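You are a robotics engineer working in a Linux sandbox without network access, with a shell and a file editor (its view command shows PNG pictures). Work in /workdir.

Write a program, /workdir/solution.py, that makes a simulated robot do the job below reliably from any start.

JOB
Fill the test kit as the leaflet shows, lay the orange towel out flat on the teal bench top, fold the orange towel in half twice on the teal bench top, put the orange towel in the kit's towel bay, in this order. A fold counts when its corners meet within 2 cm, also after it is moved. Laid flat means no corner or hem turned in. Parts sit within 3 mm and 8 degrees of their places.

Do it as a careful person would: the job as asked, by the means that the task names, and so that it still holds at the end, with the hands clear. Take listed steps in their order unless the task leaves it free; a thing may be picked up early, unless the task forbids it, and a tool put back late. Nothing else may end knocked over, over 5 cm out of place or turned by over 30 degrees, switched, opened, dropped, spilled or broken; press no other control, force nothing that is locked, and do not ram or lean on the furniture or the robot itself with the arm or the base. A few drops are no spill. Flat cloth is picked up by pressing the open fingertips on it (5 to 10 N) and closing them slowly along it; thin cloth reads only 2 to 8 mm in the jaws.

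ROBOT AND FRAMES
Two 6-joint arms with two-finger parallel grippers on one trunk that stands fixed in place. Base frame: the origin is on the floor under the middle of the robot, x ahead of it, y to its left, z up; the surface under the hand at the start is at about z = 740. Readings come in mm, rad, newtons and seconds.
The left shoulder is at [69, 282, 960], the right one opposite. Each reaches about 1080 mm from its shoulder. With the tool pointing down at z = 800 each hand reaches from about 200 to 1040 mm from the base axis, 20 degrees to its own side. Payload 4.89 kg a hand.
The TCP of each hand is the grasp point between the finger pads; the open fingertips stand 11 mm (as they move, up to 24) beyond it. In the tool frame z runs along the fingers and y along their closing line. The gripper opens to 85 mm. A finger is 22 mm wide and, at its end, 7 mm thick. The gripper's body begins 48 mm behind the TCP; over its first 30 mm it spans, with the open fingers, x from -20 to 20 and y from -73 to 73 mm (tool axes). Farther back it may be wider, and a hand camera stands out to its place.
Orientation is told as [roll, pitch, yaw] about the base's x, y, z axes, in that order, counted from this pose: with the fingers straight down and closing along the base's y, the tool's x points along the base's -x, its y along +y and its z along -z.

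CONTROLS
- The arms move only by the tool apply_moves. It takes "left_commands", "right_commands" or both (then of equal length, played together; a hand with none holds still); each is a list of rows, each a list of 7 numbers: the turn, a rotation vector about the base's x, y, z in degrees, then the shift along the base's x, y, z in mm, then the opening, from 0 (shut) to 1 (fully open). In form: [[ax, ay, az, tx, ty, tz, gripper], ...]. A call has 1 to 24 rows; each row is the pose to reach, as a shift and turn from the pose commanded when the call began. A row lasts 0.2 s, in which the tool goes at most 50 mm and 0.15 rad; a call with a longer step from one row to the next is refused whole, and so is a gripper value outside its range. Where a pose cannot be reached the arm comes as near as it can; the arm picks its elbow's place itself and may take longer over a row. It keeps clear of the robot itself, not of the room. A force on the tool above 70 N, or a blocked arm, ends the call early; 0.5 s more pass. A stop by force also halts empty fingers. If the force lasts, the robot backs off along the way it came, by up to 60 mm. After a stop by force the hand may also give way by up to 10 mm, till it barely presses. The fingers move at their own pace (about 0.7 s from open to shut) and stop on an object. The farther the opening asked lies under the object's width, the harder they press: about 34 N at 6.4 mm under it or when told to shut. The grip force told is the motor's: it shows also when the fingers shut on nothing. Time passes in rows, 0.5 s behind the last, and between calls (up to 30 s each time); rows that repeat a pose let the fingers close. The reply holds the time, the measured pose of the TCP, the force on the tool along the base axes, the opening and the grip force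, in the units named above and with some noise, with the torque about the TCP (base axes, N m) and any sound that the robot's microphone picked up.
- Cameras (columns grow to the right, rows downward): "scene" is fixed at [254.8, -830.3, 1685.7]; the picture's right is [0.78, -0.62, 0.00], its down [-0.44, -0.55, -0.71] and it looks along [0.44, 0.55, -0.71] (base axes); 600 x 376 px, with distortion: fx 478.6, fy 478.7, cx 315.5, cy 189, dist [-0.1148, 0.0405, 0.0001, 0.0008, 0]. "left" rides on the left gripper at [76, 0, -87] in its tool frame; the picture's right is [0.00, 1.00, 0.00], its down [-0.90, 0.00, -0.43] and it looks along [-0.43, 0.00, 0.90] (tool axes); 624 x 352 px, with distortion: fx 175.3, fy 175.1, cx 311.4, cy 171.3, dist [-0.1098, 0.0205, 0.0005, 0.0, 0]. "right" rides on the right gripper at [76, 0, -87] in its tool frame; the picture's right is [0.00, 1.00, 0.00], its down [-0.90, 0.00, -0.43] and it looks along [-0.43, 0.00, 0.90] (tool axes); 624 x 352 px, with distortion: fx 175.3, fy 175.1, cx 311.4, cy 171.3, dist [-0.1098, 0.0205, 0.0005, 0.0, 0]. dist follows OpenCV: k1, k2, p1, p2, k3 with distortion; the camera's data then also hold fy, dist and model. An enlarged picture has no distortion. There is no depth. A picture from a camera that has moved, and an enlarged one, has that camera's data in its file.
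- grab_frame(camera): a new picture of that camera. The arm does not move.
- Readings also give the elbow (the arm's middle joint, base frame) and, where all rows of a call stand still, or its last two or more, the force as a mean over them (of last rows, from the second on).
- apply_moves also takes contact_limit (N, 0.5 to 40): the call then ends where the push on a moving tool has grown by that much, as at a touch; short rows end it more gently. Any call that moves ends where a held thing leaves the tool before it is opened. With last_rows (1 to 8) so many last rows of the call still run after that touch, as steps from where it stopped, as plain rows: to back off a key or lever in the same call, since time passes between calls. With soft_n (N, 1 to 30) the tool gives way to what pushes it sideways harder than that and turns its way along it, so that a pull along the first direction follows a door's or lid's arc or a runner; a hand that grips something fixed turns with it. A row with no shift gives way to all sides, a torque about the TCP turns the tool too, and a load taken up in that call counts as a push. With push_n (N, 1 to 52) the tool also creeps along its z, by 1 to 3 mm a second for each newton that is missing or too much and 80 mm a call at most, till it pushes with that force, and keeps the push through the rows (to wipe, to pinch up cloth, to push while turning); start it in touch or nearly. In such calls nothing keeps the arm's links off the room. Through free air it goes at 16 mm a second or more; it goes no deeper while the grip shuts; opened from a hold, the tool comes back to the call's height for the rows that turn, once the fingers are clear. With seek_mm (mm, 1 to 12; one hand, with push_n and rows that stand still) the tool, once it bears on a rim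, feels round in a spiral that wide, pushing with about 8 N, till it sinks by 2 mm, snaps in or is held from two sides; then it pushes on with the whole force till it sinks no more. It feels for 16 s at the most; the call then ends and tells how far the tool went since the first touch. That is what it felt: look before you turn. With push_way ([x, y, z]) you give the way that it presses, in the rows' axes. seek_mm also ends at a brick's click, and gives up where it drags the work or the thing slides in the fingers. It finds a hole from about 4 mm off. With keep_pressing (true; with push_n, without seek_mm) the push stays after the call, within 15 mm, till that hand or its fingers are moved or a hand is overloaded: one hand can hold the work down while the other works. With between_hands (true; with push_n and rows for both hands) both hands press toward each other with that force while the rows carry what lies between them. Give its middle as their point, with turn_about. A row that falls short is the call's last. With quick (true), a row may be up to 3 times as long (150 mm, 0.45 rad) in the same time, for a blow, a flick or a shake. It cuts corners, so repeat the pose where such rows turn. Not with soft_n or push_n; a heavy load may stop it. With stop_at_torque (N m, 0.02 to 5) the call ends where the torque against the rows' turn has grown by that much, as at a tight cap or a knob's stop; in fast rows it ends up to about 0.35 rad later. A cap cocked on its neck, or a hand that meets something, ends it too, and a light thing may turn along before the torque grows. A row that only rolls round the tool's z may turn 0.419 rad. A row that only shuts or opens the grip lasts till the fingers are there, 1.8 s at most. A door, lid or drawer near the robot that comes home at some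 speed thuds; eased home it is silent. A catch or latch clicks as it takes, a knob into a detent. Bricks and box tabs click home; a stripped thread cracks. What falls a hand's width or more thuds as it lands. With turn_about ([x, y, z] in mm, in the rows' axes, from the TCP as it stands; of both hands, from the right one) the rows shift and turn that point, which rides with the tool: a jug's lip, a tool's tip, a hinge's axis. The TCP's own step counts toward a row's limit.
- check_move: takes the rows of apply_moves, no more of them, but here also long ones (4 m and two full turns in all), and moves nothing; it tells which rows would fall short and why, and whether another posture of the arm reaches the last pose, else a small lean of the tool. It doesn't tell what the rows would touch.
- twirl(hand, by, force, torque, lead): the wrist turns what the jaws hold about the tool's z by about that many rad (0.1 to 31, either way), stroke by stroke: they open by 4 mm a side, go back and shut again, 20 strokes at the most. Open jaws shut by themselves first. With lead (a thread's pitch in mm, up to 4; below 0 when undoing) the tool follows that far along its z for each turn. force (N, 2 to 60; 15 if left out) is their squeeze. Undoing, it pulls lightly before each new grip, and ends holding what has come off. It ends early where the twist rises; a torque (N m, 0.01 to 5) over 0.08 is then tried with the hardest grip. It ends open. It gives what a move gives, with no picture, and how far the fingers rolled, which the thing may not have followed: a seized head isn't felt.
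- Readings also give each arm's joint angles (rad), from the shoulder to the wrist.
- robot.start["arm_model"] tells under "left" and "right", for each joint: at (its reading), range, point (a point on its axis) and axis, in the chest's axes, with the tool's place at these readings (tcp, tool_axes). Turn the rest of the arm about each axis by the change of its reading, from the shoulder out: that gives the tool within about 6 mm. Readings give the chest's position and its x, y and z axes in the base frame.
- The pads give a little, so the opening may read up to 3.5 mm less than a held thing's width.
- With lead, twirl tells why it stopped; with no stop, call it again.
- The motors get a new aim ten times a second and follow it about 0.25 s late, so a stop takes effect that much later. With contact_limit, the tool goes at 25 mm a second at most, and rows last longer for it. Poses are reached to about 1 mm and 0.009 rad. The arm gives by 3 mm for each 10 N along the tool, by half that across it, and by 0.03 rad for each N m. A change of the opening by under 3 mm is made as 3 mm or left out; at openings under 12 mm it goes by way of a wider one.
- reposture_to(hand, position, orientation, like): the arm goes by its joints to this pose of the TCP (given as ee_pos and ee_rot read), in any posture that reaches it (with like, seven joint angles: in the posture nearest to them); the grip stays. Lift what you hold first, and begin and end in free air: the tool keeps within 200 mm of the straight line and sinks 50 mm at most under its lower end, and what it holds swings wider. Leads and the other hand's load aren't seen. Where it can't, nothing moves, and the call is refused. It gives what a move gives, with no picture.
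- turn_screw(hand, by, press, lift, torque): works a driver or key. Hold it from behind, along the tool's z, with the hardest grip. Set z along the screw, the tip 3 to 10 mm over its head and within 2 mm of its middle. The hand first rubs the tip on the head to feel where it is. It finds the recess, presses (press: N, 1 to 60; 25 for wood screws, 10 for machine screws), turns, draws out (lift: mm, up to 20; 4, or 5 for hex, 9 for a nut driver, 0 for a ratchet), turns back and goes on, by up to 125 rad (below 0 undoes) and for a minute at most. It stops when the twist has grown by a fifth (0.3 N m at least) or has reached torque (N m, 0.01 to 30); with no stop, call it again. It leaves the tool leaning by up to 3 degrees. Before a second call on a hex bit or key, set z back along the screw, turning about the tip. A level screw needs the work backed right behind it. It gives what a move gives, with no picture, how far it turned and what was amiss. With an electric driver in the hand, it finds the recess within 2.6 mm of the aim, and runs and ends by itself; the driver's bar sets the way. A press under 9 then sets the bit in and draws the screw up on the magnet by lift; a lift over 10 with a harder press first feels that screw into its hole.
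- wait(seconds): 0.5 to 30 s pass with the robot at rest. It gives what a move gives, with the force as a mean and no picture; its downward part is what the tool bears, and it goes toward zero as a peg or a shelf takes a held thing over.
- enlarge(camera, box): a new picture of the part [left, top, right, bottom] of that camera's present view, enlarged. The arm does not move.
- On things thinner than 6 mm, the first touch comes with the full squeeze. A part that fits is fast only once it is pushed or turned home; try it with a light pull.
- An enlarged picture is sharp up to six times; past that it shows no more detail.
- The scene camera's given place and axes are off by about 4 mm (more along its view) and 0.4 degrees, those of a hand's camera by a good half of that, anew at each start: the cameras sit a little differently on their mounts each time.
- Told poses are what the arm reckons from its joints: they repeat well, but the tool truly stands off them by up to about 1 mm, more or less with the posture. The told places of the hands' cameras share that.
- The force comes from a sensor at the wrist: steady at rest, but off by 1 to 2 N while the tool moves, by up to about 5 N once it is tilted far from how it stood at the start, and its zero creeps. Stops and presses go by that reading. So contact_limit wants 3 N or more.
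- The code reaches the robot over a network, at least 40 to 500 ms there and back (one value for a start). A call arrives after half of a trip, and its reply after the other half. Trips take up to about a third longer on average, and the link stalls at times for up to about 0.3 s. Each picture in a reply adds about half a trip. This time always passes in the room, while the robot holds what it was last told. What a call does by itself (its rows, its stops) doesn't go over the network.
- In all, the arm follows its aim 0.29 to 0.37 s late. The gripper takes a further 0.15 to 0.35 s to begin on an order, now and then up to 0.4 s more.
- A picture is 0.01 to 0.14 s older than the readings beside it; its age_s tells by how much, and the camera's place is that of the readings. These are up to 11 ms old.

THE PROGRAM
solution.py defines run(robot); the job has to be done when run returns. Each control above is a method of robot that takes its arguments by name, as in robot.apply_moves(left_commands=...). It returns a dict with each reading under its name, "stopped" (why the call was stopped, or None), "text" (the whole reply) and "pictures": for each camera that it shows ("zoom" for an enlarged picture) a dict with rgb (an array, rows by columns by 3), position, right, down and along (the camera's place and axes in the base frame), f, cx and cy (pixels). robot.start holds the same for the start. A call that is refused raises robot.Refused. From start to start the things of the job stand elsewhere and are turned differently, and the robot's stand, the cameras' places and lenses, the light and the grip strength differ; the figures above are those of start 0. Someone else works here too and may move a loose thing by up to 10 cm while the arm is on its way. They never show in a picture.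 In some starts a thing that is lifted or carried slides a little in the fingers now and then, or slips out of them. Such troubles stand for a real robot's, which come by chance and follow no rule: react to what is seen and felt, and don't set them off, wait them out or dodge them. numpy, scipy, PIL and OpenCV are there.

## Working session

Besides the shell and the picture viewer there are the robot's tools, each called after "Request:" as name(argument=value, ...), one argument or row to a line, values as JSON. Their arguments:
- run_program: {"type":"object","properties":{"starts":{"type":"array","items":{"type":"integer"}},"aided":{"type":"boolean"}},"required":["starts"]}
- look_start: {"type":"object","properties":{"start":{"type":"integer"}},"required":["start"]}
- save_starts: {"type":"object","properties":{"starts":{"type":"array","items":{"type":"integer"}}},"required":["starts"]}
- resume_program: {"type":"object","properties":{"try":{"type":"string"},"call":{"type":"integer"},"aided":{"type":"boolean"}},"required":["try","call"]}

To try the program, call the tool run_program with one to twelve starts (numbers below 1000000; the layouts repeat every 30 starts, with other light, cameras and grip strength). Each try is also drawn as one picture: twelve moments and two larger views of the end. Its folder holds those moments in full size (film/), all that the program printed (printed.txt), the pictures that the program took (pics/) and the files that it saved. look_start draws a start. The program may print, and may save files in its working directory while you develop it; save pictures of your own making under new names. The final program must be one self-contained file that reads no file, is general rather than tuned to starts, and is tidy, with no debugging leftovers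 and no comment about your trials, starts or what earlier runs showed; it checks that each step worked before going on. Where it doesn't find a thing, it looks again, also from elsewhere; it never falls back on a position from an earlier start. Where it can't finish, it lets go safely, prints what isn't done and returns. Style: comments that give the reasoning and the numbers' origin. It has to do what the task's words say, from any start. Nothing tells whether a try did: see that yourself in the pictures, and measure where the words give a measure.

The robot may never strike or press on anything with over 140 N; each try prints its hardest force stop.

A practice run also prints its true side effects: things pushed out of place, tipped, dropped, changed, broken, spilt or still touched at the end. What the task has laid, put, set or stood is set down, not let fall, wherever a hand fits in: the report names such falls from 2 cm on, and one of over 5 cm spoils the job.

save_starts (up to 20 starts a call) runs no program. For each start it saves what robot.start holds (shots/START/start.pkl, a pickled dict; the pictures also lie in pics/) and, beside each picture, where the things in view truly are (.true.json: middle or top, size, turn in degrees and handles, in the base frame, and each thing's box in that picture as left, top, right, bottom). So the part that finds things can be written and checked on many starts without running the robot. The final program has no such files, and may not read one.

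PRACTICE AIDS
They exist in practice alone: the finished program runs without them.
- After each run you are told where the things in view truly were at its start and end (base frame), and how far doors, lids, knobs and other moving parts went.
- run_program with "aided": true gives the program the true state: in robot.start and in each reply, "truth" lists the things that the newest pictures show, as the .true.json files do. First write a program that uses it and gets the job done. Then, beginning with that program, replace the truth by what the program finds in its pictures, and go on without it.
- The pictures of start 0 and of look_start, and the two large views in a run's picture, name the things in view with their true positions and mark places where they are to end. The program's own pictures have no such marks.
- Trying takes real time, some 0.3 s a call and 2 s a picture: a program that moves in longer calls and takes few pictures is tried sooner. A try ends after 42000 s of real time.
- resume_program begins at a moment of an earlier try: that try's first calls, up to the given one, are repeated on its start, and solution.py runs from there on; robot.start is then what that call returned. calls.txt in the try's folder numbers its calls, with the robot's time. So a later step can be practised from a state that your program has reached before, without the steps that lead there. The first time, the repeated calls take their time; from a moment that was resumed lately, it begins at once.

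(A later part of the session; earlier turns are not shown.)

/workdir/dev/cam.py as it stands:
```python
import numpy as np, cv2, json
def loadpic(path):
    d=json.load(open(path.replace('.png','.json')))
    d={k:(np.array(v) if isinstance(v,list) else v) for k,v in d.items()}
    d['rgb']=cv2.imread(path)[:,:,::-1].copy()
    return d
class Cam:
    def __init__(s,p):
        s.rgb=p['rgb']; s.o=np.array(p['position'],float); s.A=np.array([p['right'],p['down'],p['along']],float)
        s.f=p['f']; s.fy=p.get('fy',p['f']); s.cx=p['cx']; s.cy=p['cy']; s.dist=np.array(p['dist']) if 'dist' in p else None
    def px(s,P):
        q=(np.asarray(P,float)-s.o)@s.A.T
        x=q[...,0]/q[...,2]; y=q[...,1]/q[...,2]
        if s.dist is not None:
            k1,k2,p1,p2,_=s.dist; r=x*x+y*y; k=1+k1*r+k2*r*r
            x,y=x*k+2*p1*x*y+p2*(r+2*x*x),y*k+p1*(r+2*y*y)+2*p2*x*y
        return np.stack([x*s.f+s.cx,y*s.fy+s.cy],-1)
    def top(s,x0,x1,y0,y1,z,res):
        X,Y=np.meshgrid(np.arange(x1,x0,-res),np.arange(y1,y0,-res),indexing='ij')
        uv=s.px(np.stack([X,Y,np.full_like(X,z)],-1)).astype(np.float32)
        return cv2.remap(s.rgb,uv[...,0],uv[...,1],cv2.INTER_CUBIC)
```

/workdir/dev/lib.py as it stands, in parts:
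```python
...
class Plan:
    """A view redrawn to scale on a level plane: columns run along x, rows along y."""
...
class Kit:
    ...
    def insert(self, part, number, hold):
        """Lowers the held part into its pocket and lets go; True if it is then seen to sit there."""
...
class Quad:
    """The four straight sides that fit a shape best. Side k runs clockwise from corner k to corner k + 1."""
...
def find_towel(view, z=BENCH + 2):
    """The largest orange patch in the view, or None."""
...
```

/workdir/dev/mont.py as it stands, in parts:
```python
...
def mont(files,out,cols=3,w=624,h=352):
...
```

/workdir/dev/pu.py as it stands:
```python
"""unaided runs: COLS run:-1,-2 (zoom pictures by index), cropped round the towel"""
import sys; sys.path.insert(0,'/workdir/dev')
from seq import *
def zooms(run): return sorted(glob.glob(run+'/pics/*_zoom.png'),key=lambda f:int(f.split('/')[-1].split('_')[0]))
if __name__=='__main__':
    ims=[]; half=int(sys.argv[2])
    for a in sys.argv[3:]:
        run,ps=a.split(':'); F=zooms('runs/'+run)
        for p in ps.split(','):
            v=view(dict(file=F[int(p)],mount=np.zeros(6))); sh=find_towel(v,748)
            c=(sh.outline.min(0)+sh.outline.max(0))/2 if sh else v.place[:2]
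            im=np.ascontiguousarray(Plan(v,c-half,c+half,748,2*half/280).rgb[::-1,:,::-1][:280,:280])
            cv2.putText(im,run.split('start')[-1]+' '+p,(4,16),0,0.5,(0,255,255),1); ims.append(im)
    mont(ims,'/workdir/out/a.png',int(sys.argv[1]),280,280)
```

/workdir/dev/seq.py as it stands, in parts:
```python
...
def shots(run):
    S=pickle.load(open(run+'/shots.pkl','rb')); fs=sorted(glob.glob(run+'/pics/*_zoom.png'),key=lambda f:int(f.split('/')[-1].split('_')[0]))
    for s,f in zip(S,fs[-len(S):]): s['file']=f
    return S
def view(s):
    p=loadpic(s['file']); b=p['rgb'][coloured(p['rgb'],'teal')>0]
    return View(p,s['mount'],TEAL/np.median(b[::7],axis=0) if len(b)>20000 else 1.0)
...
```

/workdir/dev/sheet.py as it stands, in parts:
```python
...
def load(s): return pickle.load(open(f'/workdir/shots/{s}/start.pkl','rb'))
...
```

```bash
cd /workdir && cat dev/harness.py dev/x13.py dev/x17.py; cat dev/mock3.py | head -80
```

```text
import time, pickle, traceback
T0=time.time()
LOG=open('log.txt','w')
np.set_printoptions(suppress=True,linewidth=200)
def log(*a): print(*a,file=LOG,flush=True)
NAMES=['blue test gauge', 'green test gauge', 'large test adapter', 'medium test adapter', 'red test gauge', 'small test adapter']
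TABLE=np.array([[[508,44],[410,-153],[685,-119],[533,-139],[662,-26],[653,70]],[[652,85],[481,-119],[436,-20],[457,152],[544,-23],[346,92]],[[578,-77],[658,-162],[432,-47],[532,9],[707,-72],[604,123]],[[688,-179],[569,-178],[795,-163],[470,-295],[601,-274],[809,-110]],[[656,-119],[528,-83],[665,-196],[377,-83],[543,32],[368,-9]],[[538,10],[493,103],[639,-78],[649,118],[685,30],[793,110]],[[443,20],[623,-169],[527,-170],[568,85],[363,-100],[368,0]],[[627,0],[728,89],[414,-106],[604,115],[489,105],[430,124]],[[482,67],[659,-4],[665,105],[805,-203],[677,-151],[826,-16]],[[586,-121],[571,12],[497,-10],[500,-74],[691,-105],[705,8]],[[739,-122],[754,15],[570,-164],[523,-85],[649,-86],[582,-103]],[[337,-27],[566,-119],[515,-247],[331,-148],[481,24],[571,-254]],[[579,-103],[646,-204],[612,-289],[562,-300],[555,-189],[697,-76]],[[505,-143],[393,-1],[409,-241],[460,-4],[665,-7],[465,-61]],[[617,-20],[806,-93],[529,-43],[538,-102],[723,-100],[653,92]],[[536,-30],[625,-132],[766,-149],[547,-272],[540,-194],[592,-256]],[[645,37],[547,-166],[770,-78],[472,-148],[534,26],[637,-92]],[[618,-99],[466,-49],[625,121],[667,24],[719,-109],[697,-37]],[[388,-112],[548,-173],[657,47],[621,-192],[659,-105],[561,-33]],[[650,-148],[760,-87],[395,-49],[513,-36],[642,13],[597,88]],[[741,-88],[602,37],[566,123],[511,-113],[580,-116],[441,-38]],[[493,3],[611,-31],[644,68],[708,-136],[784,40],[655,164]],[[451,51],[622,42],[581,139],[506,113],[417,-82],[546,-117]],[[717,43],[793,-233],[457,-136],[661,-104],[745,-140],[594,27]],[[478,-119],[703,-165],[335,-246],[360,-94],[634,53],[571,-114]],[[516,-34],[421,14],[669,67],[554,-136],[625,-67],[692,-116]],[[490,-236],[629,-215],[602,-49],[480,-32],[695,-2],[752,-232]],[[399,-154],[717,-213],[403,-291],[681,-104],[638,-20],[640,-180]],[[605,-159],[671,-67],[706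,30],[495,-55],[712,-158],[566,59]],[[550,-109],[702,-125],[548,-26],[818,-73],[769,-219],[518,-220]]])
def layout(robot):
    seen={t['name']:t['centre'][:2] for t in robot.start.get('truth',[]) if t['name'] in NAMES}
    return int(np.argmax(sum((np.linalg.norm(TABLE[:,NAMES.index(n)]-p,axis=1)<6)*1 for n,p in seen.items())+np.zeros(30)))
def brief(x):
    if isinstance(x,np.ndarray): return x.round(1).tolist() if x.size<13 else '[..]'
    if isinstance(x,(float,np.floating)): return round(float(x),2)
    if isinstance(x,dict): return {k:brief(v) for k,v in x.items()}
    if isinstance(x,(list,tuple)): return [brief(v) for v in x]
    if type(x).__name__=='Hold': return brief(x.places),round(x.turn),brief(x.twists),x.openings
    if isinstance(x,Part): return (x.kind,brief(x.place),brief(x.turn),x.tilt,x.base)
    if type(x).__name__=='Quad': return 'Q',x.lengths.round().tolist(),x.blunt.round(1).tolist(),round(float(x.ragged),1)
    if type(x).__name__=='Shape': return 'S',round(float(x.share),3),brief(x.middle),brief(Quad(x))
    if x is None or isinstance(x,(int,str,bool,np.bool_,np.integer)): return x
    return type(x).__name__
class Cap(Exception): pass
class Spy:
    def __init__(s,r):
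        s.r=r; s.start=r.start; s.n=0; s.truth=r.start.get('truth',[]); s.shots=[]; s.eyes=None; s.tag=''; s.t=0; s.cap=1e9; s.realcap=1e9
    def __getattr__(s,k):
        f=getattr(s.r,k)
        if k=='Refused': return f
        def g(**a):
            s.n+=1; return f(**a)
        return g
    def towel(s):
        t=[t for t in s.truth if t['name']=='orange towel']
        return np.array(t[0]['own_corners'],float) if t else None
    def enlarge(s,**k):
        r=s.r.enlarge(**k); s.n+=1; s.truth=r.get('truth',[])
        t=[t for t in s.truth if t['name']=='orange towel']
        s.shots.append(dict(n=s.n,hand=k['camera'],tag=s.tag,truth=s.truth,mount=s.eyes.mount[k['camera']],t=s.t))
        pickle.dump(s.shots,open('shots.pkl','wb'))
        log(f"  #{s.n} pic{len(s.shots)-1} {k['camera']}",*([np.array(t[0]['own_corners']).astype(int).tolist(),'open',t[0]['lies_open'],'top',t[0]['top_z']] if t else []))
        return r
    def apply_moves(s,**k):
        if s.t>s.cap or time.time()-T0>s.realcap: raise Cap()
        try: r=s.r.apply_moves(**k)
        except s.r.Refused as e: log('REFUSED',e,k); raise
        s.n+=1; s.t=r['t']
        hs=[h for h in HANDS if h+'_commands' in k]
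        odd=[l for l in r['text'].splitlines() if any(w in l.lower() for w in ('short','sound','reach','slid','slip'))]
        log(f"  #{s.n} t{r['t']} r{time.time()-T0:.0f} n{len(k[hs[0]+'_commands'])}",*[f"{a}={b}" for a,b in k.items() if 'commands' not in a],
            *[f"{h[0].upper()}{r[h+'_ee_pos']} F{r[h+'_force']} w{r[h+'_grip_width']}" for h in hs],(r['stopped'] or '')[:110],' '.join(odd)[:200],*[np.array(t['own_corners']).astype(int).tolist() for t in r.get('truth',[]) if t['name']=='orange towel' and s.tag in('stow','take_edge','second_fold')])
        return r
SPY=None
def watch(cls,*names):
    for n in names:
        def make(n,f):
            def g(self,*a,**k):
                log(n,*[brief(x) for x in a],brief(k) or ''); old=SPY.tag; SPY.tag=n
                r=f(self,*a,**k); SPY.tag=old
                if r is not None: log(n,'->',brief(r))
                return r
            setattr(cls,n,g)
        make(n,getattr(cls,n))
def rig(robot):
    global SPY
    SPY=Spy(robot); arms,eyes=Arms(SPY),Eyes(SPY); SPY.eyes=eyes
    return SPY,arms,eyes

def hook(robot):
    global SPY
    SPY=Spy(robot); init=Eyes.__init__
    def new(self,r): init(self,r); SPY.eyes=self
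    Eyes.__init__=new
    return SPY
def kit_report(truth):
    T=[t for t in truth if t['name'].split()[-1] in('gauge','adapter','coupling')]
    return len(T),sum(t['foot_top_z'][0]==752 and t['tilt']<3 for t in T)
real_run=run
def gap_of(C):
    return round(float(max(np.linalg.norm(a-b) for a in C for b in C)))
def pair_gap(C):
    d=lambda i,j:np.linalg.norm(C[i]-C[j])
    return round(float(min(max(d(0,1),d(2,3)),max(d(0,3),d(1,2)))))
def towel_hooks(spy):
    ev=[]
    watch(Towel,'measure_bench','observe','spread','drag','pinch','set_down','wipe_corner','first_fold','slide','take_edge','pick_up','second_fold','stow','is_stowed','lay_flat')
    obs=Towel.observe
    def observe(self,*a):
        sh=obs(self,*a); C=spy.towel(); g=gap_of(C) if C is not None else -1
        ev.append(f'{sh.share:.2f}'+(f'b{Quad(sh).blunt.max():.0f}' if sh.share>.9 else '')+(f'[g{g}]' if g<80 else f'[p{pair_gap(C)}]' if pair_gap(C)<50 and ev[-1] in('F1','P') else '')); return sh
    Towel.observe=observe
    for name,tag in (('first_fold','F1'),('second_fold','F2'),('stow','ST'),('slide','P'),('wipe_corner','W'),('drag','D')):
        def make(f,tag):
            def g(self,*a,**k):
                r=f(self,*a,**k); ev.append(tag+('x' if r is False or r is np.False_ else '')); return r
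            return g
        setattr(Towel,name,make(getattr(Towel,name),tag))
    imp=Towel.improve
    def improve(self,*a,**k):
        if k.get('turn_over'): ev.append('FLIP')
        return imp(self,*a,**k)
    Towel.improve=improve
    return ev
def run(robot):
    spy=hook(robot); spy.cap=CAP; spy.realcap=REALCAP
    watch(Kit,'calibrate','survey','approach','take','aim_at_pocket','insert','locate_case','clear_spot','examine','set_aside','fetch','quarter_turn','stand_up','clear_case','feel_top')
    ev=towel_hooks(spy); fill=Kit.fill
    def filling(self):
        if robot.start['t']>50:
            self.empty=[]; self.locate_case(); self.eyes.mount['right']=RESUME_MOUNT
        else: fill(self)
        ev.append(f'kit{kit_report(spy.truth)[1]}@{spy.t:.0f}')
    Kit.fill=filling
    try: real_run(spy)
    except Cap: print('cap')
    except Exception: log(traceback.format_exc()); print('ERR',traceback.format_exc()[-400:])
    print(*ev)
CAP,REALCAP=900,9000
RESUME_MOUNT=np.array([1.67101, -1.40676, -4.33003, 0.00018, 0.00012, -0.00169])
def bench_hook():
    mb=Towel.measure_bench
    def g(self):
        mb(self); t=[t for t in SPY.truth if 'bench' in t['name']]
        log('bench',round(self.front,1),round(self.left_edge,1),t and t[0]['top'],self.eyes.mount['left'].round(1))
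    Towel.measure_bench=g
bench_hook()
RESUME_MOUNT=np.array([0.8381,-0.30416,0.10736,0.00874,-0.00291,0.00533]); CAP=1300
"""kinematic mock: python3 dev/mock.py  (runs solution.py in /tmp/mock)"""
import os,sys,runpy,numpy as np,cv2,pickle
from scipy.spatial.transform import Rotation as R
D=np.diag([-1.,1,-1])
class Refused(Exception): pass
class Mock:
    Refused=Refused
    def __init__(s,states,start=3):
        s.start=pickle.load(open(f'/workdir/shots/{start}/start.pkl','rb')); s.t=0; s.states=states; s.k=0
        s.p={h:np.array(s.start[h+'_ee_pos'],float) for h in('left','right')}; s.a={h:D.copy() for h in s.p}; s.w={h:85. for h in s.p}; s.held=False
    def rep(s,st=None):
        r={'t':round(s.t,1),'stopped':st,'text':''}
        for h in s.p:
            r[h+'_ee_pos']=s.p[h].round(1).tolist(); r[h+'_ee_rot']=R.from_matrix(s.a[h]@D.T).as_euler('xyz').tolist(); r[h+'_force']=[0,0,0]; r[h+'_torque']=[0,0,0]
            r[h+'_grip_width']=max(s.w[h],6.0); r[h+'_grip_force']=30 if s.w[h]<3 else 0
        return r
    def apply_moves(s,**k):
        st=None; n=set()
        for h in s.p:
            rows=k.get(h+'_commands')
            if rows is None: continue
            rows=np.array(rows,float); n.add(len(rows)); assert 1<=len(rows)<=24 and len(n)==1 and np.isfinite(rows).all()
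            prev=np.zeros(7)
            for r in rows:
                turn=(R.from_rotvec(r[:3],degrees=True)*R.from_rotvec(prev[:3],degrees=True).inv()).magnitude(); d=np.linalg.norm(r[3:6]-prev[3:6])
                if d>50 or turn>(0.419 if d==0 else 0.15): raise Refused(f'{h} {d} {turn}')
                prev=r
            s.p[h]=s.p[h]+prev[3:6]; s.a[h]=R.from_rotvec(prev[:3],degrees=True).as_matrix()@s.a[h]; s.w[h]=prev[6]*85
            if 'push_n' in k: s.p[h][2]=764
            if s.p[h][2]<750: print('LOW',h,s.p[h])
        held=min(s.w.values())<2
        pass
        if (s.held and not held) or k.get('contact_limit')==3: s.k=min(s.k+1,len(s.states)-1)
        s.held=held; s.t+=0.2*n.pop()+0.7
        return s.rep(st)
    def wait(s,seconds): return s.rep()
    def enlarge(s,camera,box):
        A=s.a[camera]; o=s.p[camera]+A@[76,0,-87]; ax=np.array([[0,1,0],[-.903,0,-.43],[-.43,0,.903]])@A.T
        z=624/(box[2]-box[0]); f=175.3*z; cx=(311.4-box[0])*z; cy=(171.3-box[1])*z; H=int((box[3]-box[1])*z)
        u,v=np.meshgrid(np.arange(624),np.arange(H)); rays=np.stack([(u-cx)/f,(v-cy)/f,np.ones(u.shape)],-1)@ax
        P=(o+rays*((742-o[2])/np.minimum(rays[...,2],-1e-3))[...,None])[...,:2].astype(np.float32)
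        world=np.full((1600,1400,3),120,np.uint8); world[800-560:800+623,306:1000]=(78,130,128)
        poly=np.array(s.states[s.k],float); cv2.fillPoly(world,[(poly+(0,800)).astype(np.int32)],(205,100,30))
        im=cv2.remap(world,P[...,0],P[...,1]+800,cv2.INTER_LINEAR)
        tr=[{'name':'orange towel','own_corners':np.c_[poly[[0,1,4,3]],[741]*4].tolist(),'lies_open':1,'top_z':742}]
        return {'truth':tr,'pictures':{'zoom':dict(rgb=im,position=o,right=ax[0],down=ax[1],along=ax[2],f=f,cx=cx,cy=cy)}}
box=lambda a,b,c,d:[(a,c),(b,c),(b,d),(a,d)]
STATES=[[(400,-190),(691,-193),(695,66),(658,103),(402,102)]]
os.makedirs('/tmp/mock',exist_ok=True); os.chdir('/tmp/mock')
for start in map(int,sys.argv[1:] or [3]):
    g=runpy.run_path('/workdir/solution.py'); g=g['run'].__globals__
    def cal(self,*a,**k): self.case=g['Case']((536.5,-445),0)
    g['Kit'].calibrate=cal; g['Kit'].fill=cal; g['Kit'].locate_case=cal; g['Kit'].check=lambda s:None
    m=Mock(STATES,start); g['run'](m); print('mock time',round(m.t),'state',m.k)
    if os.path.exists('log.txt'): os.system('grep -A14 Traceback log.txt')
```

```bash
cd /workdir && python3 dev/pu.py 6 130 033_start205:-7,-6,-5,-4,-3,-2 033_start211:-7,-6,-5,-4,-3,-2 033_start207:-7,-6,-5,-4,-3,-2 033_start202:-7,-6,-5,-4,-3,-2
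```

```text
(no output)
```

View /workdir/out/a.png

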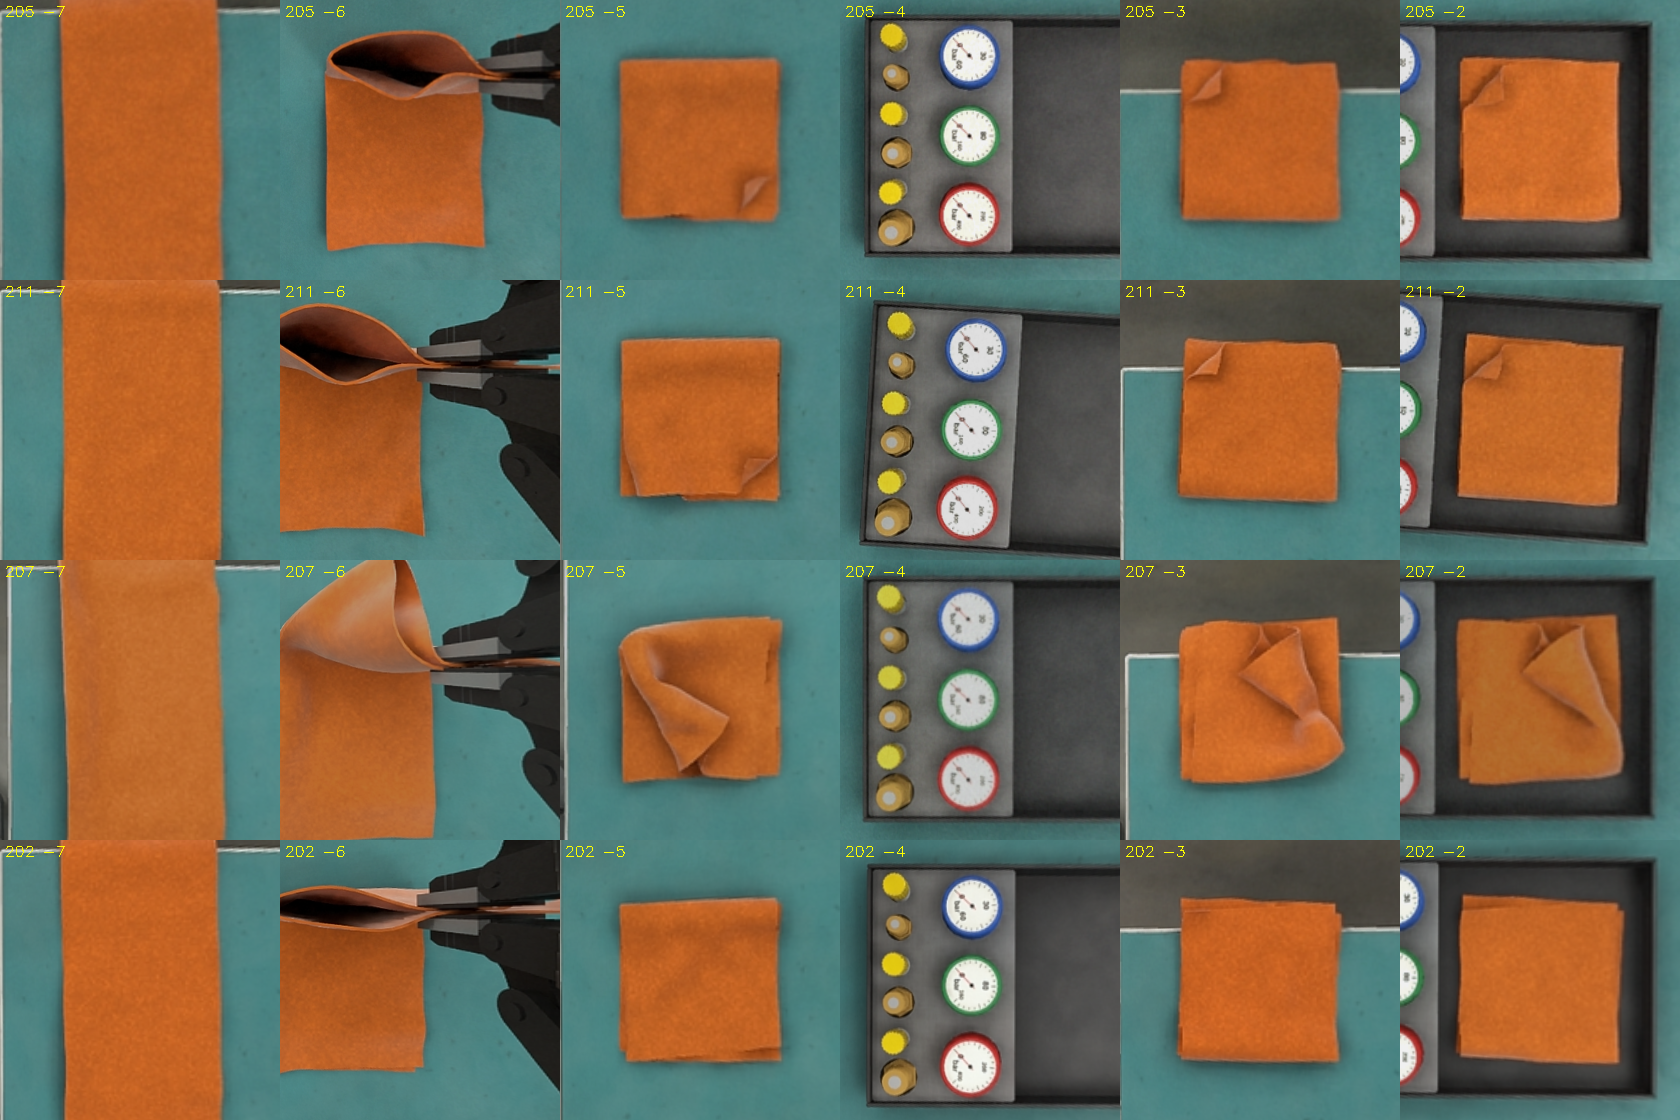

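```bash
cd /workdir && cat > dev/t43.py <<'E'
import sys; sys.path.insert(0,'/workdir/dev')
from pu import *
ims=[]
for run,ps in (('033_start205',(-10,-9,-8,-7)),('033_start211',(-10,-9,-8,-7))):
    F=zooms('runs/'+run)
    for p in ps:
        v=view(dict(file=F[p],mount=np.zeros(6))); sh=find_towel(v,744)
        c=(sh.outline.min(0)+sh.outline.max(0))/2; half=185
        im=np.ascontiguousarray(Plan(v,c-half,c+half,744,2*half/420).rgb[::-1,:,::-1][:420,:420])
        q=Quad(sh); print(run,p,round(sh.share,3),q.lengths.round(),q.blunt.round(1),round(q.ragged,1))
        ims.append(im)
mont(ims,'/workdir/out/a.png',4,420,420)
E
python3 dev/t43.py
```

```text
033_start205 -10 0.76 [242. 285. 229. 291.] [6.5 6.9 0.6 2.9] 11.7
033_start205 -9 0.937 [292. 289. 289. 288.] [3.  3.9 0.5 3.4] 3.0
033_start205 -8 0.482 [291. 146. 295. 146.] [4.5 0.8 0.8 0.5] 2.4
033_start205 -7 0.478 [292. 146. 288. 148.] [7.1 0.5 0.2 2.6] 2.6
033_start211 -10 0.951 [292. 293. 291. 294.] [11.4  3.5 13.8  1.1] 7.3
033_start211 -9 0.953 [293. 291. 292. 293.] [6.5 4.2 0.2 1.7] 3.3
033_start211 -8 0.484 [291. 147. 296. 147.] [5.3 3.6 0.3 0.4] 2.7
033_start211 -7 0.478 [290. 147. 290. 147.] [12.1  2.8  0.3  1.4] 6.3
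```

View /workdir/out/a.png

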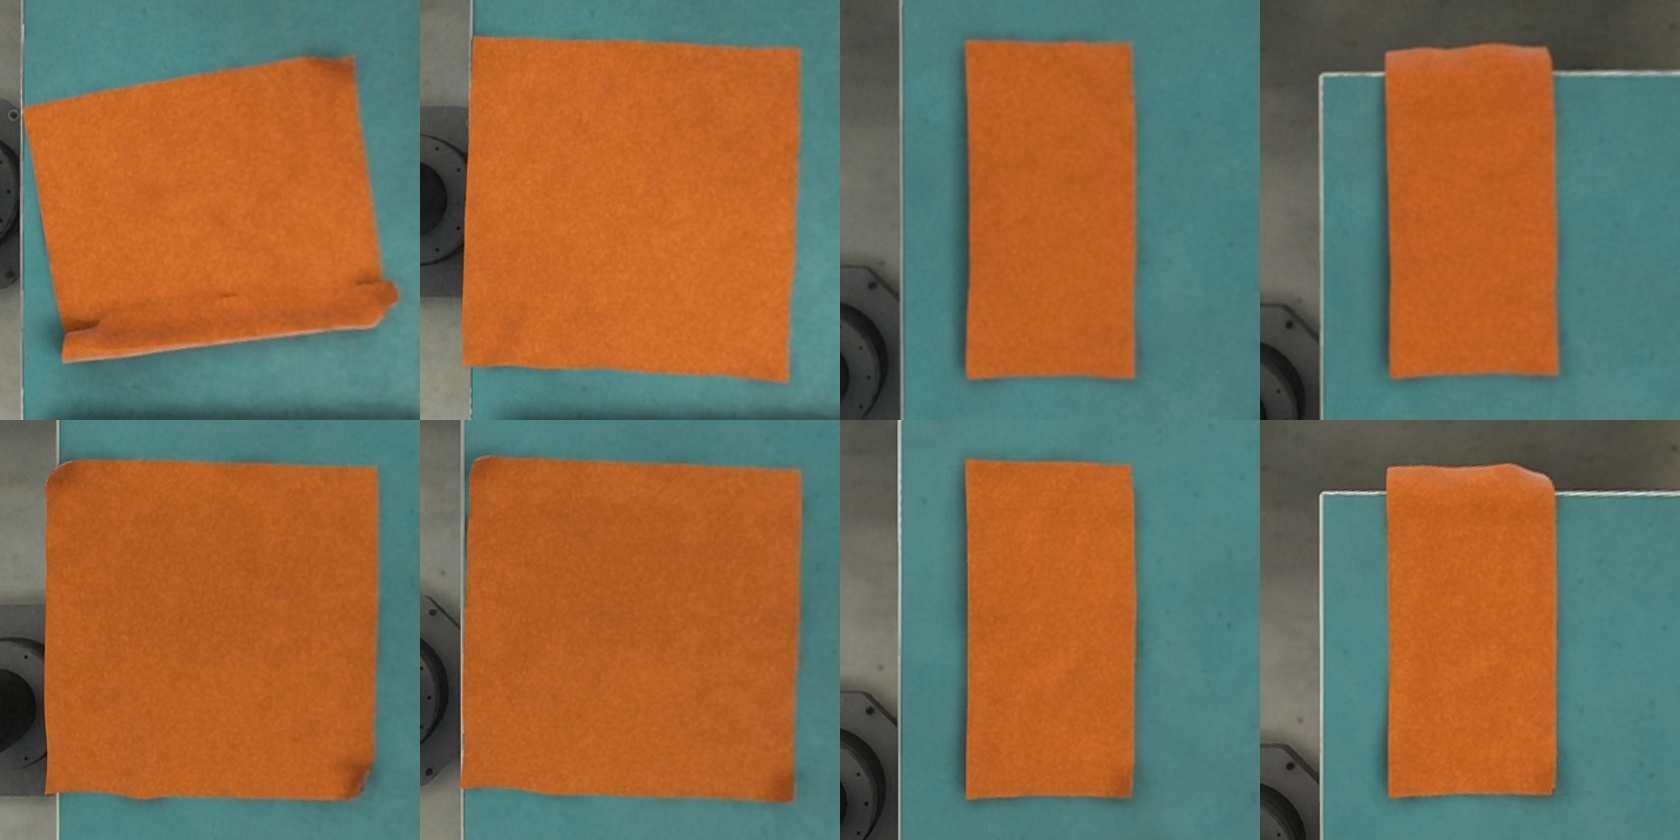

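```bash
cd /workdir && cat > dev/t44.py <<'E'
"""corner offsets after fold 2, at the edge, and at the end (aided runs)"""
import sys,glob,pickle,numpy as np
np.set_printoptions(suppress=True,linewidth=220)
for run in sorted(sum([glob.glob(f'runs/{r}_*') for r in sys.argv[1:]],[])):
    S=pickle.load(open(run+'/shots.pkl','rb')); rows=[]
    for s in S:
        t=[t for t in s['truth'] if t['name']=='orange towel']
        if not t: continue
        C=np.array(t[0]['own_corners'],float); g=max(np.linalg.norm(a-b) for a in C for b in C)
        if g<70 and s['tag']=='observe': rows.append((g,C))
    if not rows: continue
    order=np.argsort(rows[0][1][:,2]+0.001*np.arange(4))
    out=[]
    for g,C in (rows[0],rows[-1]):
        C=C[order]; out.append(f"g{g:4.1f} "+' '.join(f"({c[0]-C[0,0]:3.0f},{c[1]-C[0,1]:3.0f},{c[2]:.0f})" for c in C))
    print(run[5:].replace('start',''),order,' | '.join(out))
E
python3 dev/t44.py 030 031; python3 - <<'E'
import sys; sys.path.insert(0,'/workdir/dev')
from pu import *
ims=[]
for run,ps in (('033_start202',(-5,-3,-2,-1)),):
    F=zooms('runs/'+run)
    for p in ps:
        v=view(dict(file=F[p],mount=np.zeros(6))); sh=find_towel(v,748)
        c=(sh.outline.min(0)+sh.outline.max(0))/2; half=95
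        im=np.ascontiguousarray(Plan(v,c-half,c+half,748,2*half/420).rgb[::-1,:,::-1][:420,:420]); ims.append(im)
mont(ims,'/workdir/out/a.png',4,420,420)
E
```

```text
030_150 [1 0 3 2] g10.6 (  0,  0,741) (  2, -2,743) ( -3,-10,743) ( -3, -3,745) | g 9.4 (  0,  0,745) ( -2,  4,747) (  2,  9,747) (  2,  2,750)
030_155 [1 0 3 2] g 6.7 (  0,  0,741) (  2,  0,743) ( -1, -6,743) ( -3, -4,745) | g 5.0 (  0,  0,745) ( -1,  1,746) (  0,  4,748) (  0,  0,750)
030_156 [0 3 2 1] g 7.3 (  0,  0,741) (  4,  1,742) (  0, -5,743) (  0,  1,746) | g 6.8 (  0,  0,745) ( -3,  2,746) ( -1,  4,747) ( -2, -2,750)
030_157 [2 1 0 3] g11.2 (  0,  0,741) (  0,  4,743) ( -2, -2,749) ( -6,  5,749) | g10.7 (  0,  0,745) ( -1,  0,747) (  0,  2,754) (  1, -7,753)
030_158 [2 1 0 3] g12.8 (  0,  0,741) (  5,  4,742) (  1, -8,744) ( -2, -3,747) | g 8.1 (  0,  0,745) ( -7, -4,745) ( -4,  2,747) ( -3, -4,751)
030_159 [0 3 1 2] g 9.5 (  0,  0,741) (  2,  2,742) (  1,  3,750) (  0, -2,750) | g 9.9 (  0,  0,745) ( -2,  1,747) ( -3, -3,754) ( -1,  3,754)
030_160 [2 1 0 3] g11.0 (  0,  0,741) (  7,  4,742) (  1, -5,744) (  1,  0,748) | g 9.8 (  0,  0,745) ( -6, -2,745) ( -3,  1,747) ( -5, -6,751)
030_164 [1 0 3 2] g12.4 (  0,  0,741) (  4, -2,743) (  1, -7,744) ( -7,  1,748) | g12.0 (  0,  0,745) ( -2,  4,747) ( -1,  6,748) (  5, -4,751)
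030_168 [2 1 0 3] g 8.7 (  0,  0,742) (  3,  3,743) (  5, -3,745) (  5,  5,747) | g16.8 (  0,  0,747) ( -5, -1,749) ( -8, -2,750) (-11,-12,751)
030_170 [1 0 3 2] g12.8 (  0,  0,741) (  3, -7,743) (  0, -6,745) ( -5, -1,751) | g11.7 (  0,  0,745) ( -5,  3,746) ( -2,  2,748) (  1, -3,754)
030_171 [2 0 1 3] g17.1 (  0,  0,741) ( -5, -7,744) (  1,  9,744) ( -8,  4,747) | g17.7 (  0,  0,745) (  0,  0,749) ( -4, -9,748) ( -5,-15,753)
031_122 [0 1 3 2] g11.0 (  0,  0,741) (  4,  1,742) ( -2,  8,748) (  2, -2,749) | g12.4 (  0,  0,745) ( -4,  3,747) ( -1, -8,752) ( -2,  3,754)
031_151 [2 0 1 3] g11.4 (  0,  0,741) ( -1, -3,743) (  2,  8,743) ( -1,  5,747) | g12.0 (  0,  0,745) ( -1, -1,747) ( -2, -5,746) ( -3,-10,751)
031_159 [2 0 1 3] g 7.1 (  0,  0,741) (  3, -5,743) (  5,  0,743) (  0, -1,748) | g 8.2 (  0,  0,745) ( -3,  5,748) ( -4,  1,746) ( -2,  0,753)
031_172 [1 0 3 2] g 9.0 (  0,  0,741) ( -7, -4,742) ( -8, -3,743) ( -7, -4,745) | g 8.1 (  0,  0,745) (  7,  4,746) (  7,  1,748) (  6,  0,749)
031_173 [2 1 0 3] g11.9 (  0,  0,741) (  8, -2,744) (  6, -9,746) (  3, -2,748) | g10.7 (  0,  0,745) ( -7,  4,748) ( -5,  8,750) ( -5,  0,752)
031_175 [1 3 2 0] g12.1 (  0,  0,741) (  5, 11,741) (  6,  9,744) ( -2,  4,748) | g10.9 (  0,  0,746) ( -5, -7,745) ( -4, -3,746) (  1, -6,754)
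031_176 [1 0 3 2] g12.4 (  0,  0,741) (  2,  0,744) ( -1, -9,744) ( -6, -6,750) | g 9.5 (  0,  0,745) ( -1,  1,747) ( -1,  5,748) (  3,  0,754)
031_178 [2 1 0 3] g12.0 (  0,  0,741) (  3,  8,744) (  2, -1,748) (  0,  8,750) | g13.2 (  0,  0,745) ( -3, -4,749) ( -3,  0,752) ( -3,-10,753)
031_179 [2 1 0 3] g 9.4 (  0,  0,741) (  5,  1,743) (  0, -3,748) ( -2,  3,749) | g12.2 (  0,  0,745) ( -5,  1,747) ( -2,  1,753) (  3, -5,754)
031_51 [2 1 0 3] g11.9 (  0,  0,741) ( -1,  6,743) ( -3, -4,744) ( -5,  7,748) | g11.9 (  0,  0,741) ( -1,  6,743) ( -3, -4,744) ( -5,  7,748)
031_62 [2 3 1 0] g10.5 (  0,  0,741) (  0,  4,746) (  0,  7,748) (  3, -3,749) | g17.1 (  0,  0,745) ( -3, -5,751) ( -7,-14,752) ( -7, -2,753)
```

View /workdir/out/a.png

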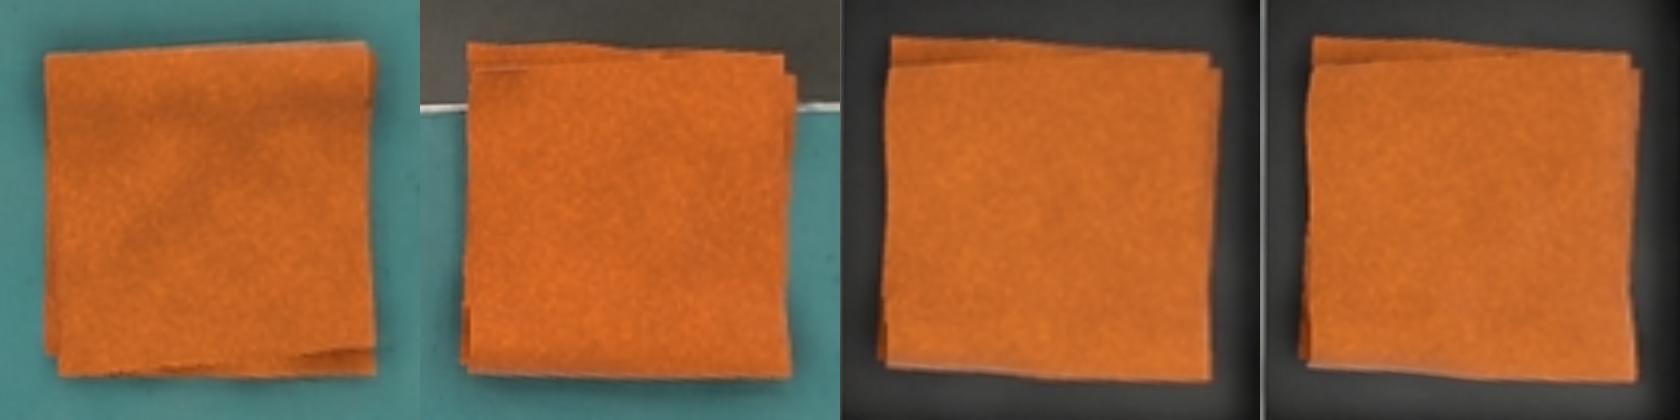

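```bash
cd /workdir && cat dev/seq.py | head -40; cat src/20_vision.py
```

```text
import sys,glob,pickle,re; sys.path.insert(0,'/workdir/dev')
from cam import loadpic; from lib import *; from mont import mont
def shots(run):
    S=pickle.load(open(run+'/shots.pkl','rb')); fs=sorted(glob.glob(run+'/pics/*_zoom.png'),key=lambda f:int(f.split('/')[-1].split('_')[0]))
    for s,f in zip(S,fs[-len(S):]): s['file']=f
    return S
def view(s):
    p=loadpic(s['file']); b=p['rgb'][coloured(p['rgb'],'teal')>0]
    return View(p,s['mount'],TEAL/np.median(b[::7],axis=0) if len(b)>20000 else 1.0)
def corners(s):
    t=[t for t in s['truth'] if t['name']=='orange towel']; return np.array(t[0]['own_corners'],float) if t else None
def pinches(run):
    out={}; n=0
    for l in open(run+'/log.txt'):
        m=re.match(r'\s+#\d+ pic(\d+)',l)
        if m: n=int(m[1])
        m=re.match(r'pinch \(?(\{.*?\})',l)
        if m: out.setdefault(n,[]).append(eval(m[1]))
    return out
def tile(s,P=(),half=240,size=300,label=''):
    v=view(s); C=corners(s); sh=find_towel(v)
    c=(sh.outline.min(0)+sh.outline.max(0))/2 if sh else v.place[:2]
    pl=Plan(v,c-half,c+half,742,2*half/size); im=np.ascontiguousarray(pl.rgb[::-1,:,::-1])
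    px=lambda p:(int(pl.cell(p)[0]),int(im.shape[0]-1-pl.cell(p)[1]))
    if C is not None:
        for k,p in enumerate(C): cv2.circle(im,px(p),2,(255,0,0),-1); cv2.putText(im,str(k),px(p),0,0.45,(255,255,255),1)
    for d in P:
        for h,p in d.items(): cv2.circle(im,px(np.array(p)),5,(0,255,255) if h=='left' else (0,255,0),1)
    cv2.putText(im,label,(2,12),0,0.4,(0,255,255),1)
    return im
if __name__=='__main__':
    cols=int(sys.argv[1]); ims=[]
    for run in sys.argv[2:]:
        S=shots(run); P=pinches(run); row=[]
        idx=[i for i,s in enumerate(S) if s['tag']=='observe' or (i==len(S)-1 and s['tag']=='')]
        for i,j in zip(idx,idx[1:]+[len(S)]):
            row.append(tile(S[i],sum([P.get(k,[]) for k in range(i,j)],[]),label=run.split('start')[-1]+f' p{i}'))
        while len(row)%cols: row.append(np.zeros((300,300,3),np.uint8))
        ims+=row
    mont(ims,'/workdir/out/a.png',cols,300,300)


# ---------------------------------------------------------------- cameras

TEAL = np.array([78.0, 130.0, 128.0])   # the bench colour that every picture is balanced to
WIDE = [112, 0, 512, 226]               # boxes to enlarge: all of the view above the fingers,
MIDDLE = [162, 20, 462, 190]            # the stretch straight under the camera,
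CLOSE = [207, 100, 417, 218]            # and the stretch under the fingers


class View:
    """One picture with its geometry. mount is the camera's error: shift (mm) and turn (rad) in its own axes."""

    def __init__(self, picture, mount, gain=1.0):
        balanced = np.clip(picture["rgb"] * gain, 0, 255).astype(np.uint8)
        # A clipped channel was at least as bright as the others, so balancing must not tint the highlights.
        self.rgb = np.where(picture["rgb"] > 248, balanced.max(-1, keepdims=True), balanced)
        # In a much overexposed picture the pale things all run together at the level white.
        self.white = 255 * np.min(gain)
        self.glares = self.white < 160
        self.told_place = np.array(picture["position"], float)
        self.told_axes = np.array([picture["right"], picture["down"], picture["along"]], float)
        self.focal = picture["f"]
        self.centre = np.array([picture["cx"], picture["cy"]], float)
        self.remount(mount)

    def remount(self, mount):
        self.place = self.told_place + mount[:3] @ self.told_axes
        self.axes = Rotation.from_rotvec(mount[3:]).as_matrix() @ self.told_axes

    def pixels(self, points):
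        local = (np.asarray(points, float) - self.place) @ self.axes.T
        return local[..., :2] / np.maximum(local[..., 2:], 1e-3) * self.focal + self.centre

    def rays(self, pixels):
        return at((np.asarray(pixels, float) - self.centre) / self.focal, 1.0) @ self.axes

    def on_plane(self, pixels, z):
        rays = self.rays(pixels)
        return (self.place + rays * ((z - self.place[2]) / rays[..., 2])[..., None])[..., :2]

    def shows(self, points, margin=2):
        pixels = self.pixels(points)
        return ((pixels > margin) & (pixels < np.array(self.rgb.shape[1::-1]) - 1 - margin)).all(-1)

    def sample(self, field, points):
        pixels = self.pixels(points)
        return ndimage.map_coordinates(field, [pixels[..., 1], pixels[..., 0]], order=1, mode="nearest")


class Plan:
    """A view redrawn to scale on a level plane: columns run along x, rows along y."""

    def __init__(self, view, low, high, z, grain):
        self.low, self.grain, self.z = np.asarray(low, float), grain, z
        grid = at(np.stack(np.meshgrid(np.arange(low[0], high[0], grain), np.arange(low[1], high[1], grain)), -1), z)
        pixels = view.pixels(grid).astype(np.float32)
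        self.seen = view.shows(grid, 0)
        self.rgb = cv2.remap(view.rgb, pixels[..., 0], pixels[..., 1], cv2.INTER_LINEAR)

    def point(self, cell):
        return self.low + np.asarray(cell, float) * self.grain

    def cell(self, point):
        return (np.asarray(point, float)[..., :2] - self.low) / self.grain

    def disc(self, diameter):
        size = int(diameter / self.grain) | 1
        return cv2.getStructuringElement(cv2.MORPH_ELLIPSE, (size, size))

    def sample(self, field, points):
        cells = self.cell(points)
        return ndimage.map_coordinates(field, [cells[..., 1], cells[..., 0]], order=1, mode="nearest")


# Hue (OpenCV's 0..180), least saturation and least brightness. Measured hues: red 1, orange 11, brass 21,
# yellow 28, green 69, teal 90, blue 110; the limits lie about half way between neighbours.
COLOURS = {"red": (-8, 4, 100, 35), "orange": (3, 16, 95, 35), "brass": (17, 24, 75, 60),
           "yellow": (25, 45, 100, 100), "brass or yellow": (15, 45, 25, 60),
           "green": (52, 75, 85, 30), "teal": (76, 104, 58, 25), "blue": (102, 125, 100, 30)}


def coloured(rgb, name):
    low, high, saturation, brightness = COLOURS[name]
    h, s, v = cv2.split(cv2.cvtColor(rgb, cv2.COLOR_RGB2HSV))
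    return (((h.astype(int) - low) % 180 <= high - low) & (s >= saturation) & (v >= brightness)).astype(np.uint8)


def warmth(rgb):
    """Red minus blue: high on brass, yellow and orange, about zero on grey, negative on the bench."""
    return rgb[..., 0].astype(np.float32) - rgb[..., 2]


def whiteness(rgb):
    return rgb.min(-1).astype(np.float32)


def circle(radius, count=48):
    return radius * heading(np.arange(count) * 360.0 / count).T


def rim_pixels(view, field, centre, radius, z, span):
    """Where the field rises most steeply, going outward across an expected circle."""
    radii = radius + np.linspace(-span, span, 41)
    points = at(centre + circle(1.0)[:, None] * radii[:, None], z)
    points = points[view.shows(points).all(1)]
    slope = ndimage.gaussian_filter1d(view.sample(field, points), max(1.0, 8.0 / span), axis=1, order=1)
    return view.pixels(points[np.arange(len(points)), slope.argmax(1)])


def fit_circle(view, field, centre, radius, z, spans, keep=None):
    """Centre of a level circle of known size, and the share of its rim that agrees."""
    share = 0.0
    for span in spans:
        points = view.on_plane(rim_pixels(view, field, centre, radius, z, span), z)
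        if keep is not None:
            points = points[keep(points - centre)]
        if len(points) < 12:
            return centre, 0.0
        fit = least_squares(lambda c: np.linalg.norm(points - c, axis=1) - radius, centre, loss="cauchy", f_scale=0.4)
        centre, share = fit.x, float(np.mean(np.abs(fit.fun) < 0.8))
    return centre, share


class Eyes:
    """The hand cameras, each with its own colour balance and mount error."""

    def __init__(self, robot):
        self.robot = robot
        self.mount = {h: np.zeros(6) for h in HANDS}
        self.gain = {h: np.ones(3) for h in HANDS}

    def look(self, hand, box):
        picture = self.robot.enlarge(camera=hand, box=box)["pictures"]["zoom"]
        bench = picture["rgb"][coloured(picture["rgb"], "teal") > 0]
        if len(bench) > 0.25 * picture["rgb"][..., 0].size:
            colour = np.median(bench[::7], axis=0)
            # Where the bench's green and blue are clipped, only its red tells the exposure.
            self.gain[hand] = TEAL / colour if colour.max() < 225 else np.full(3, TEAL[0] / colour[0])
        return View(picture, self.mount[hand], self.gain[hand])
```

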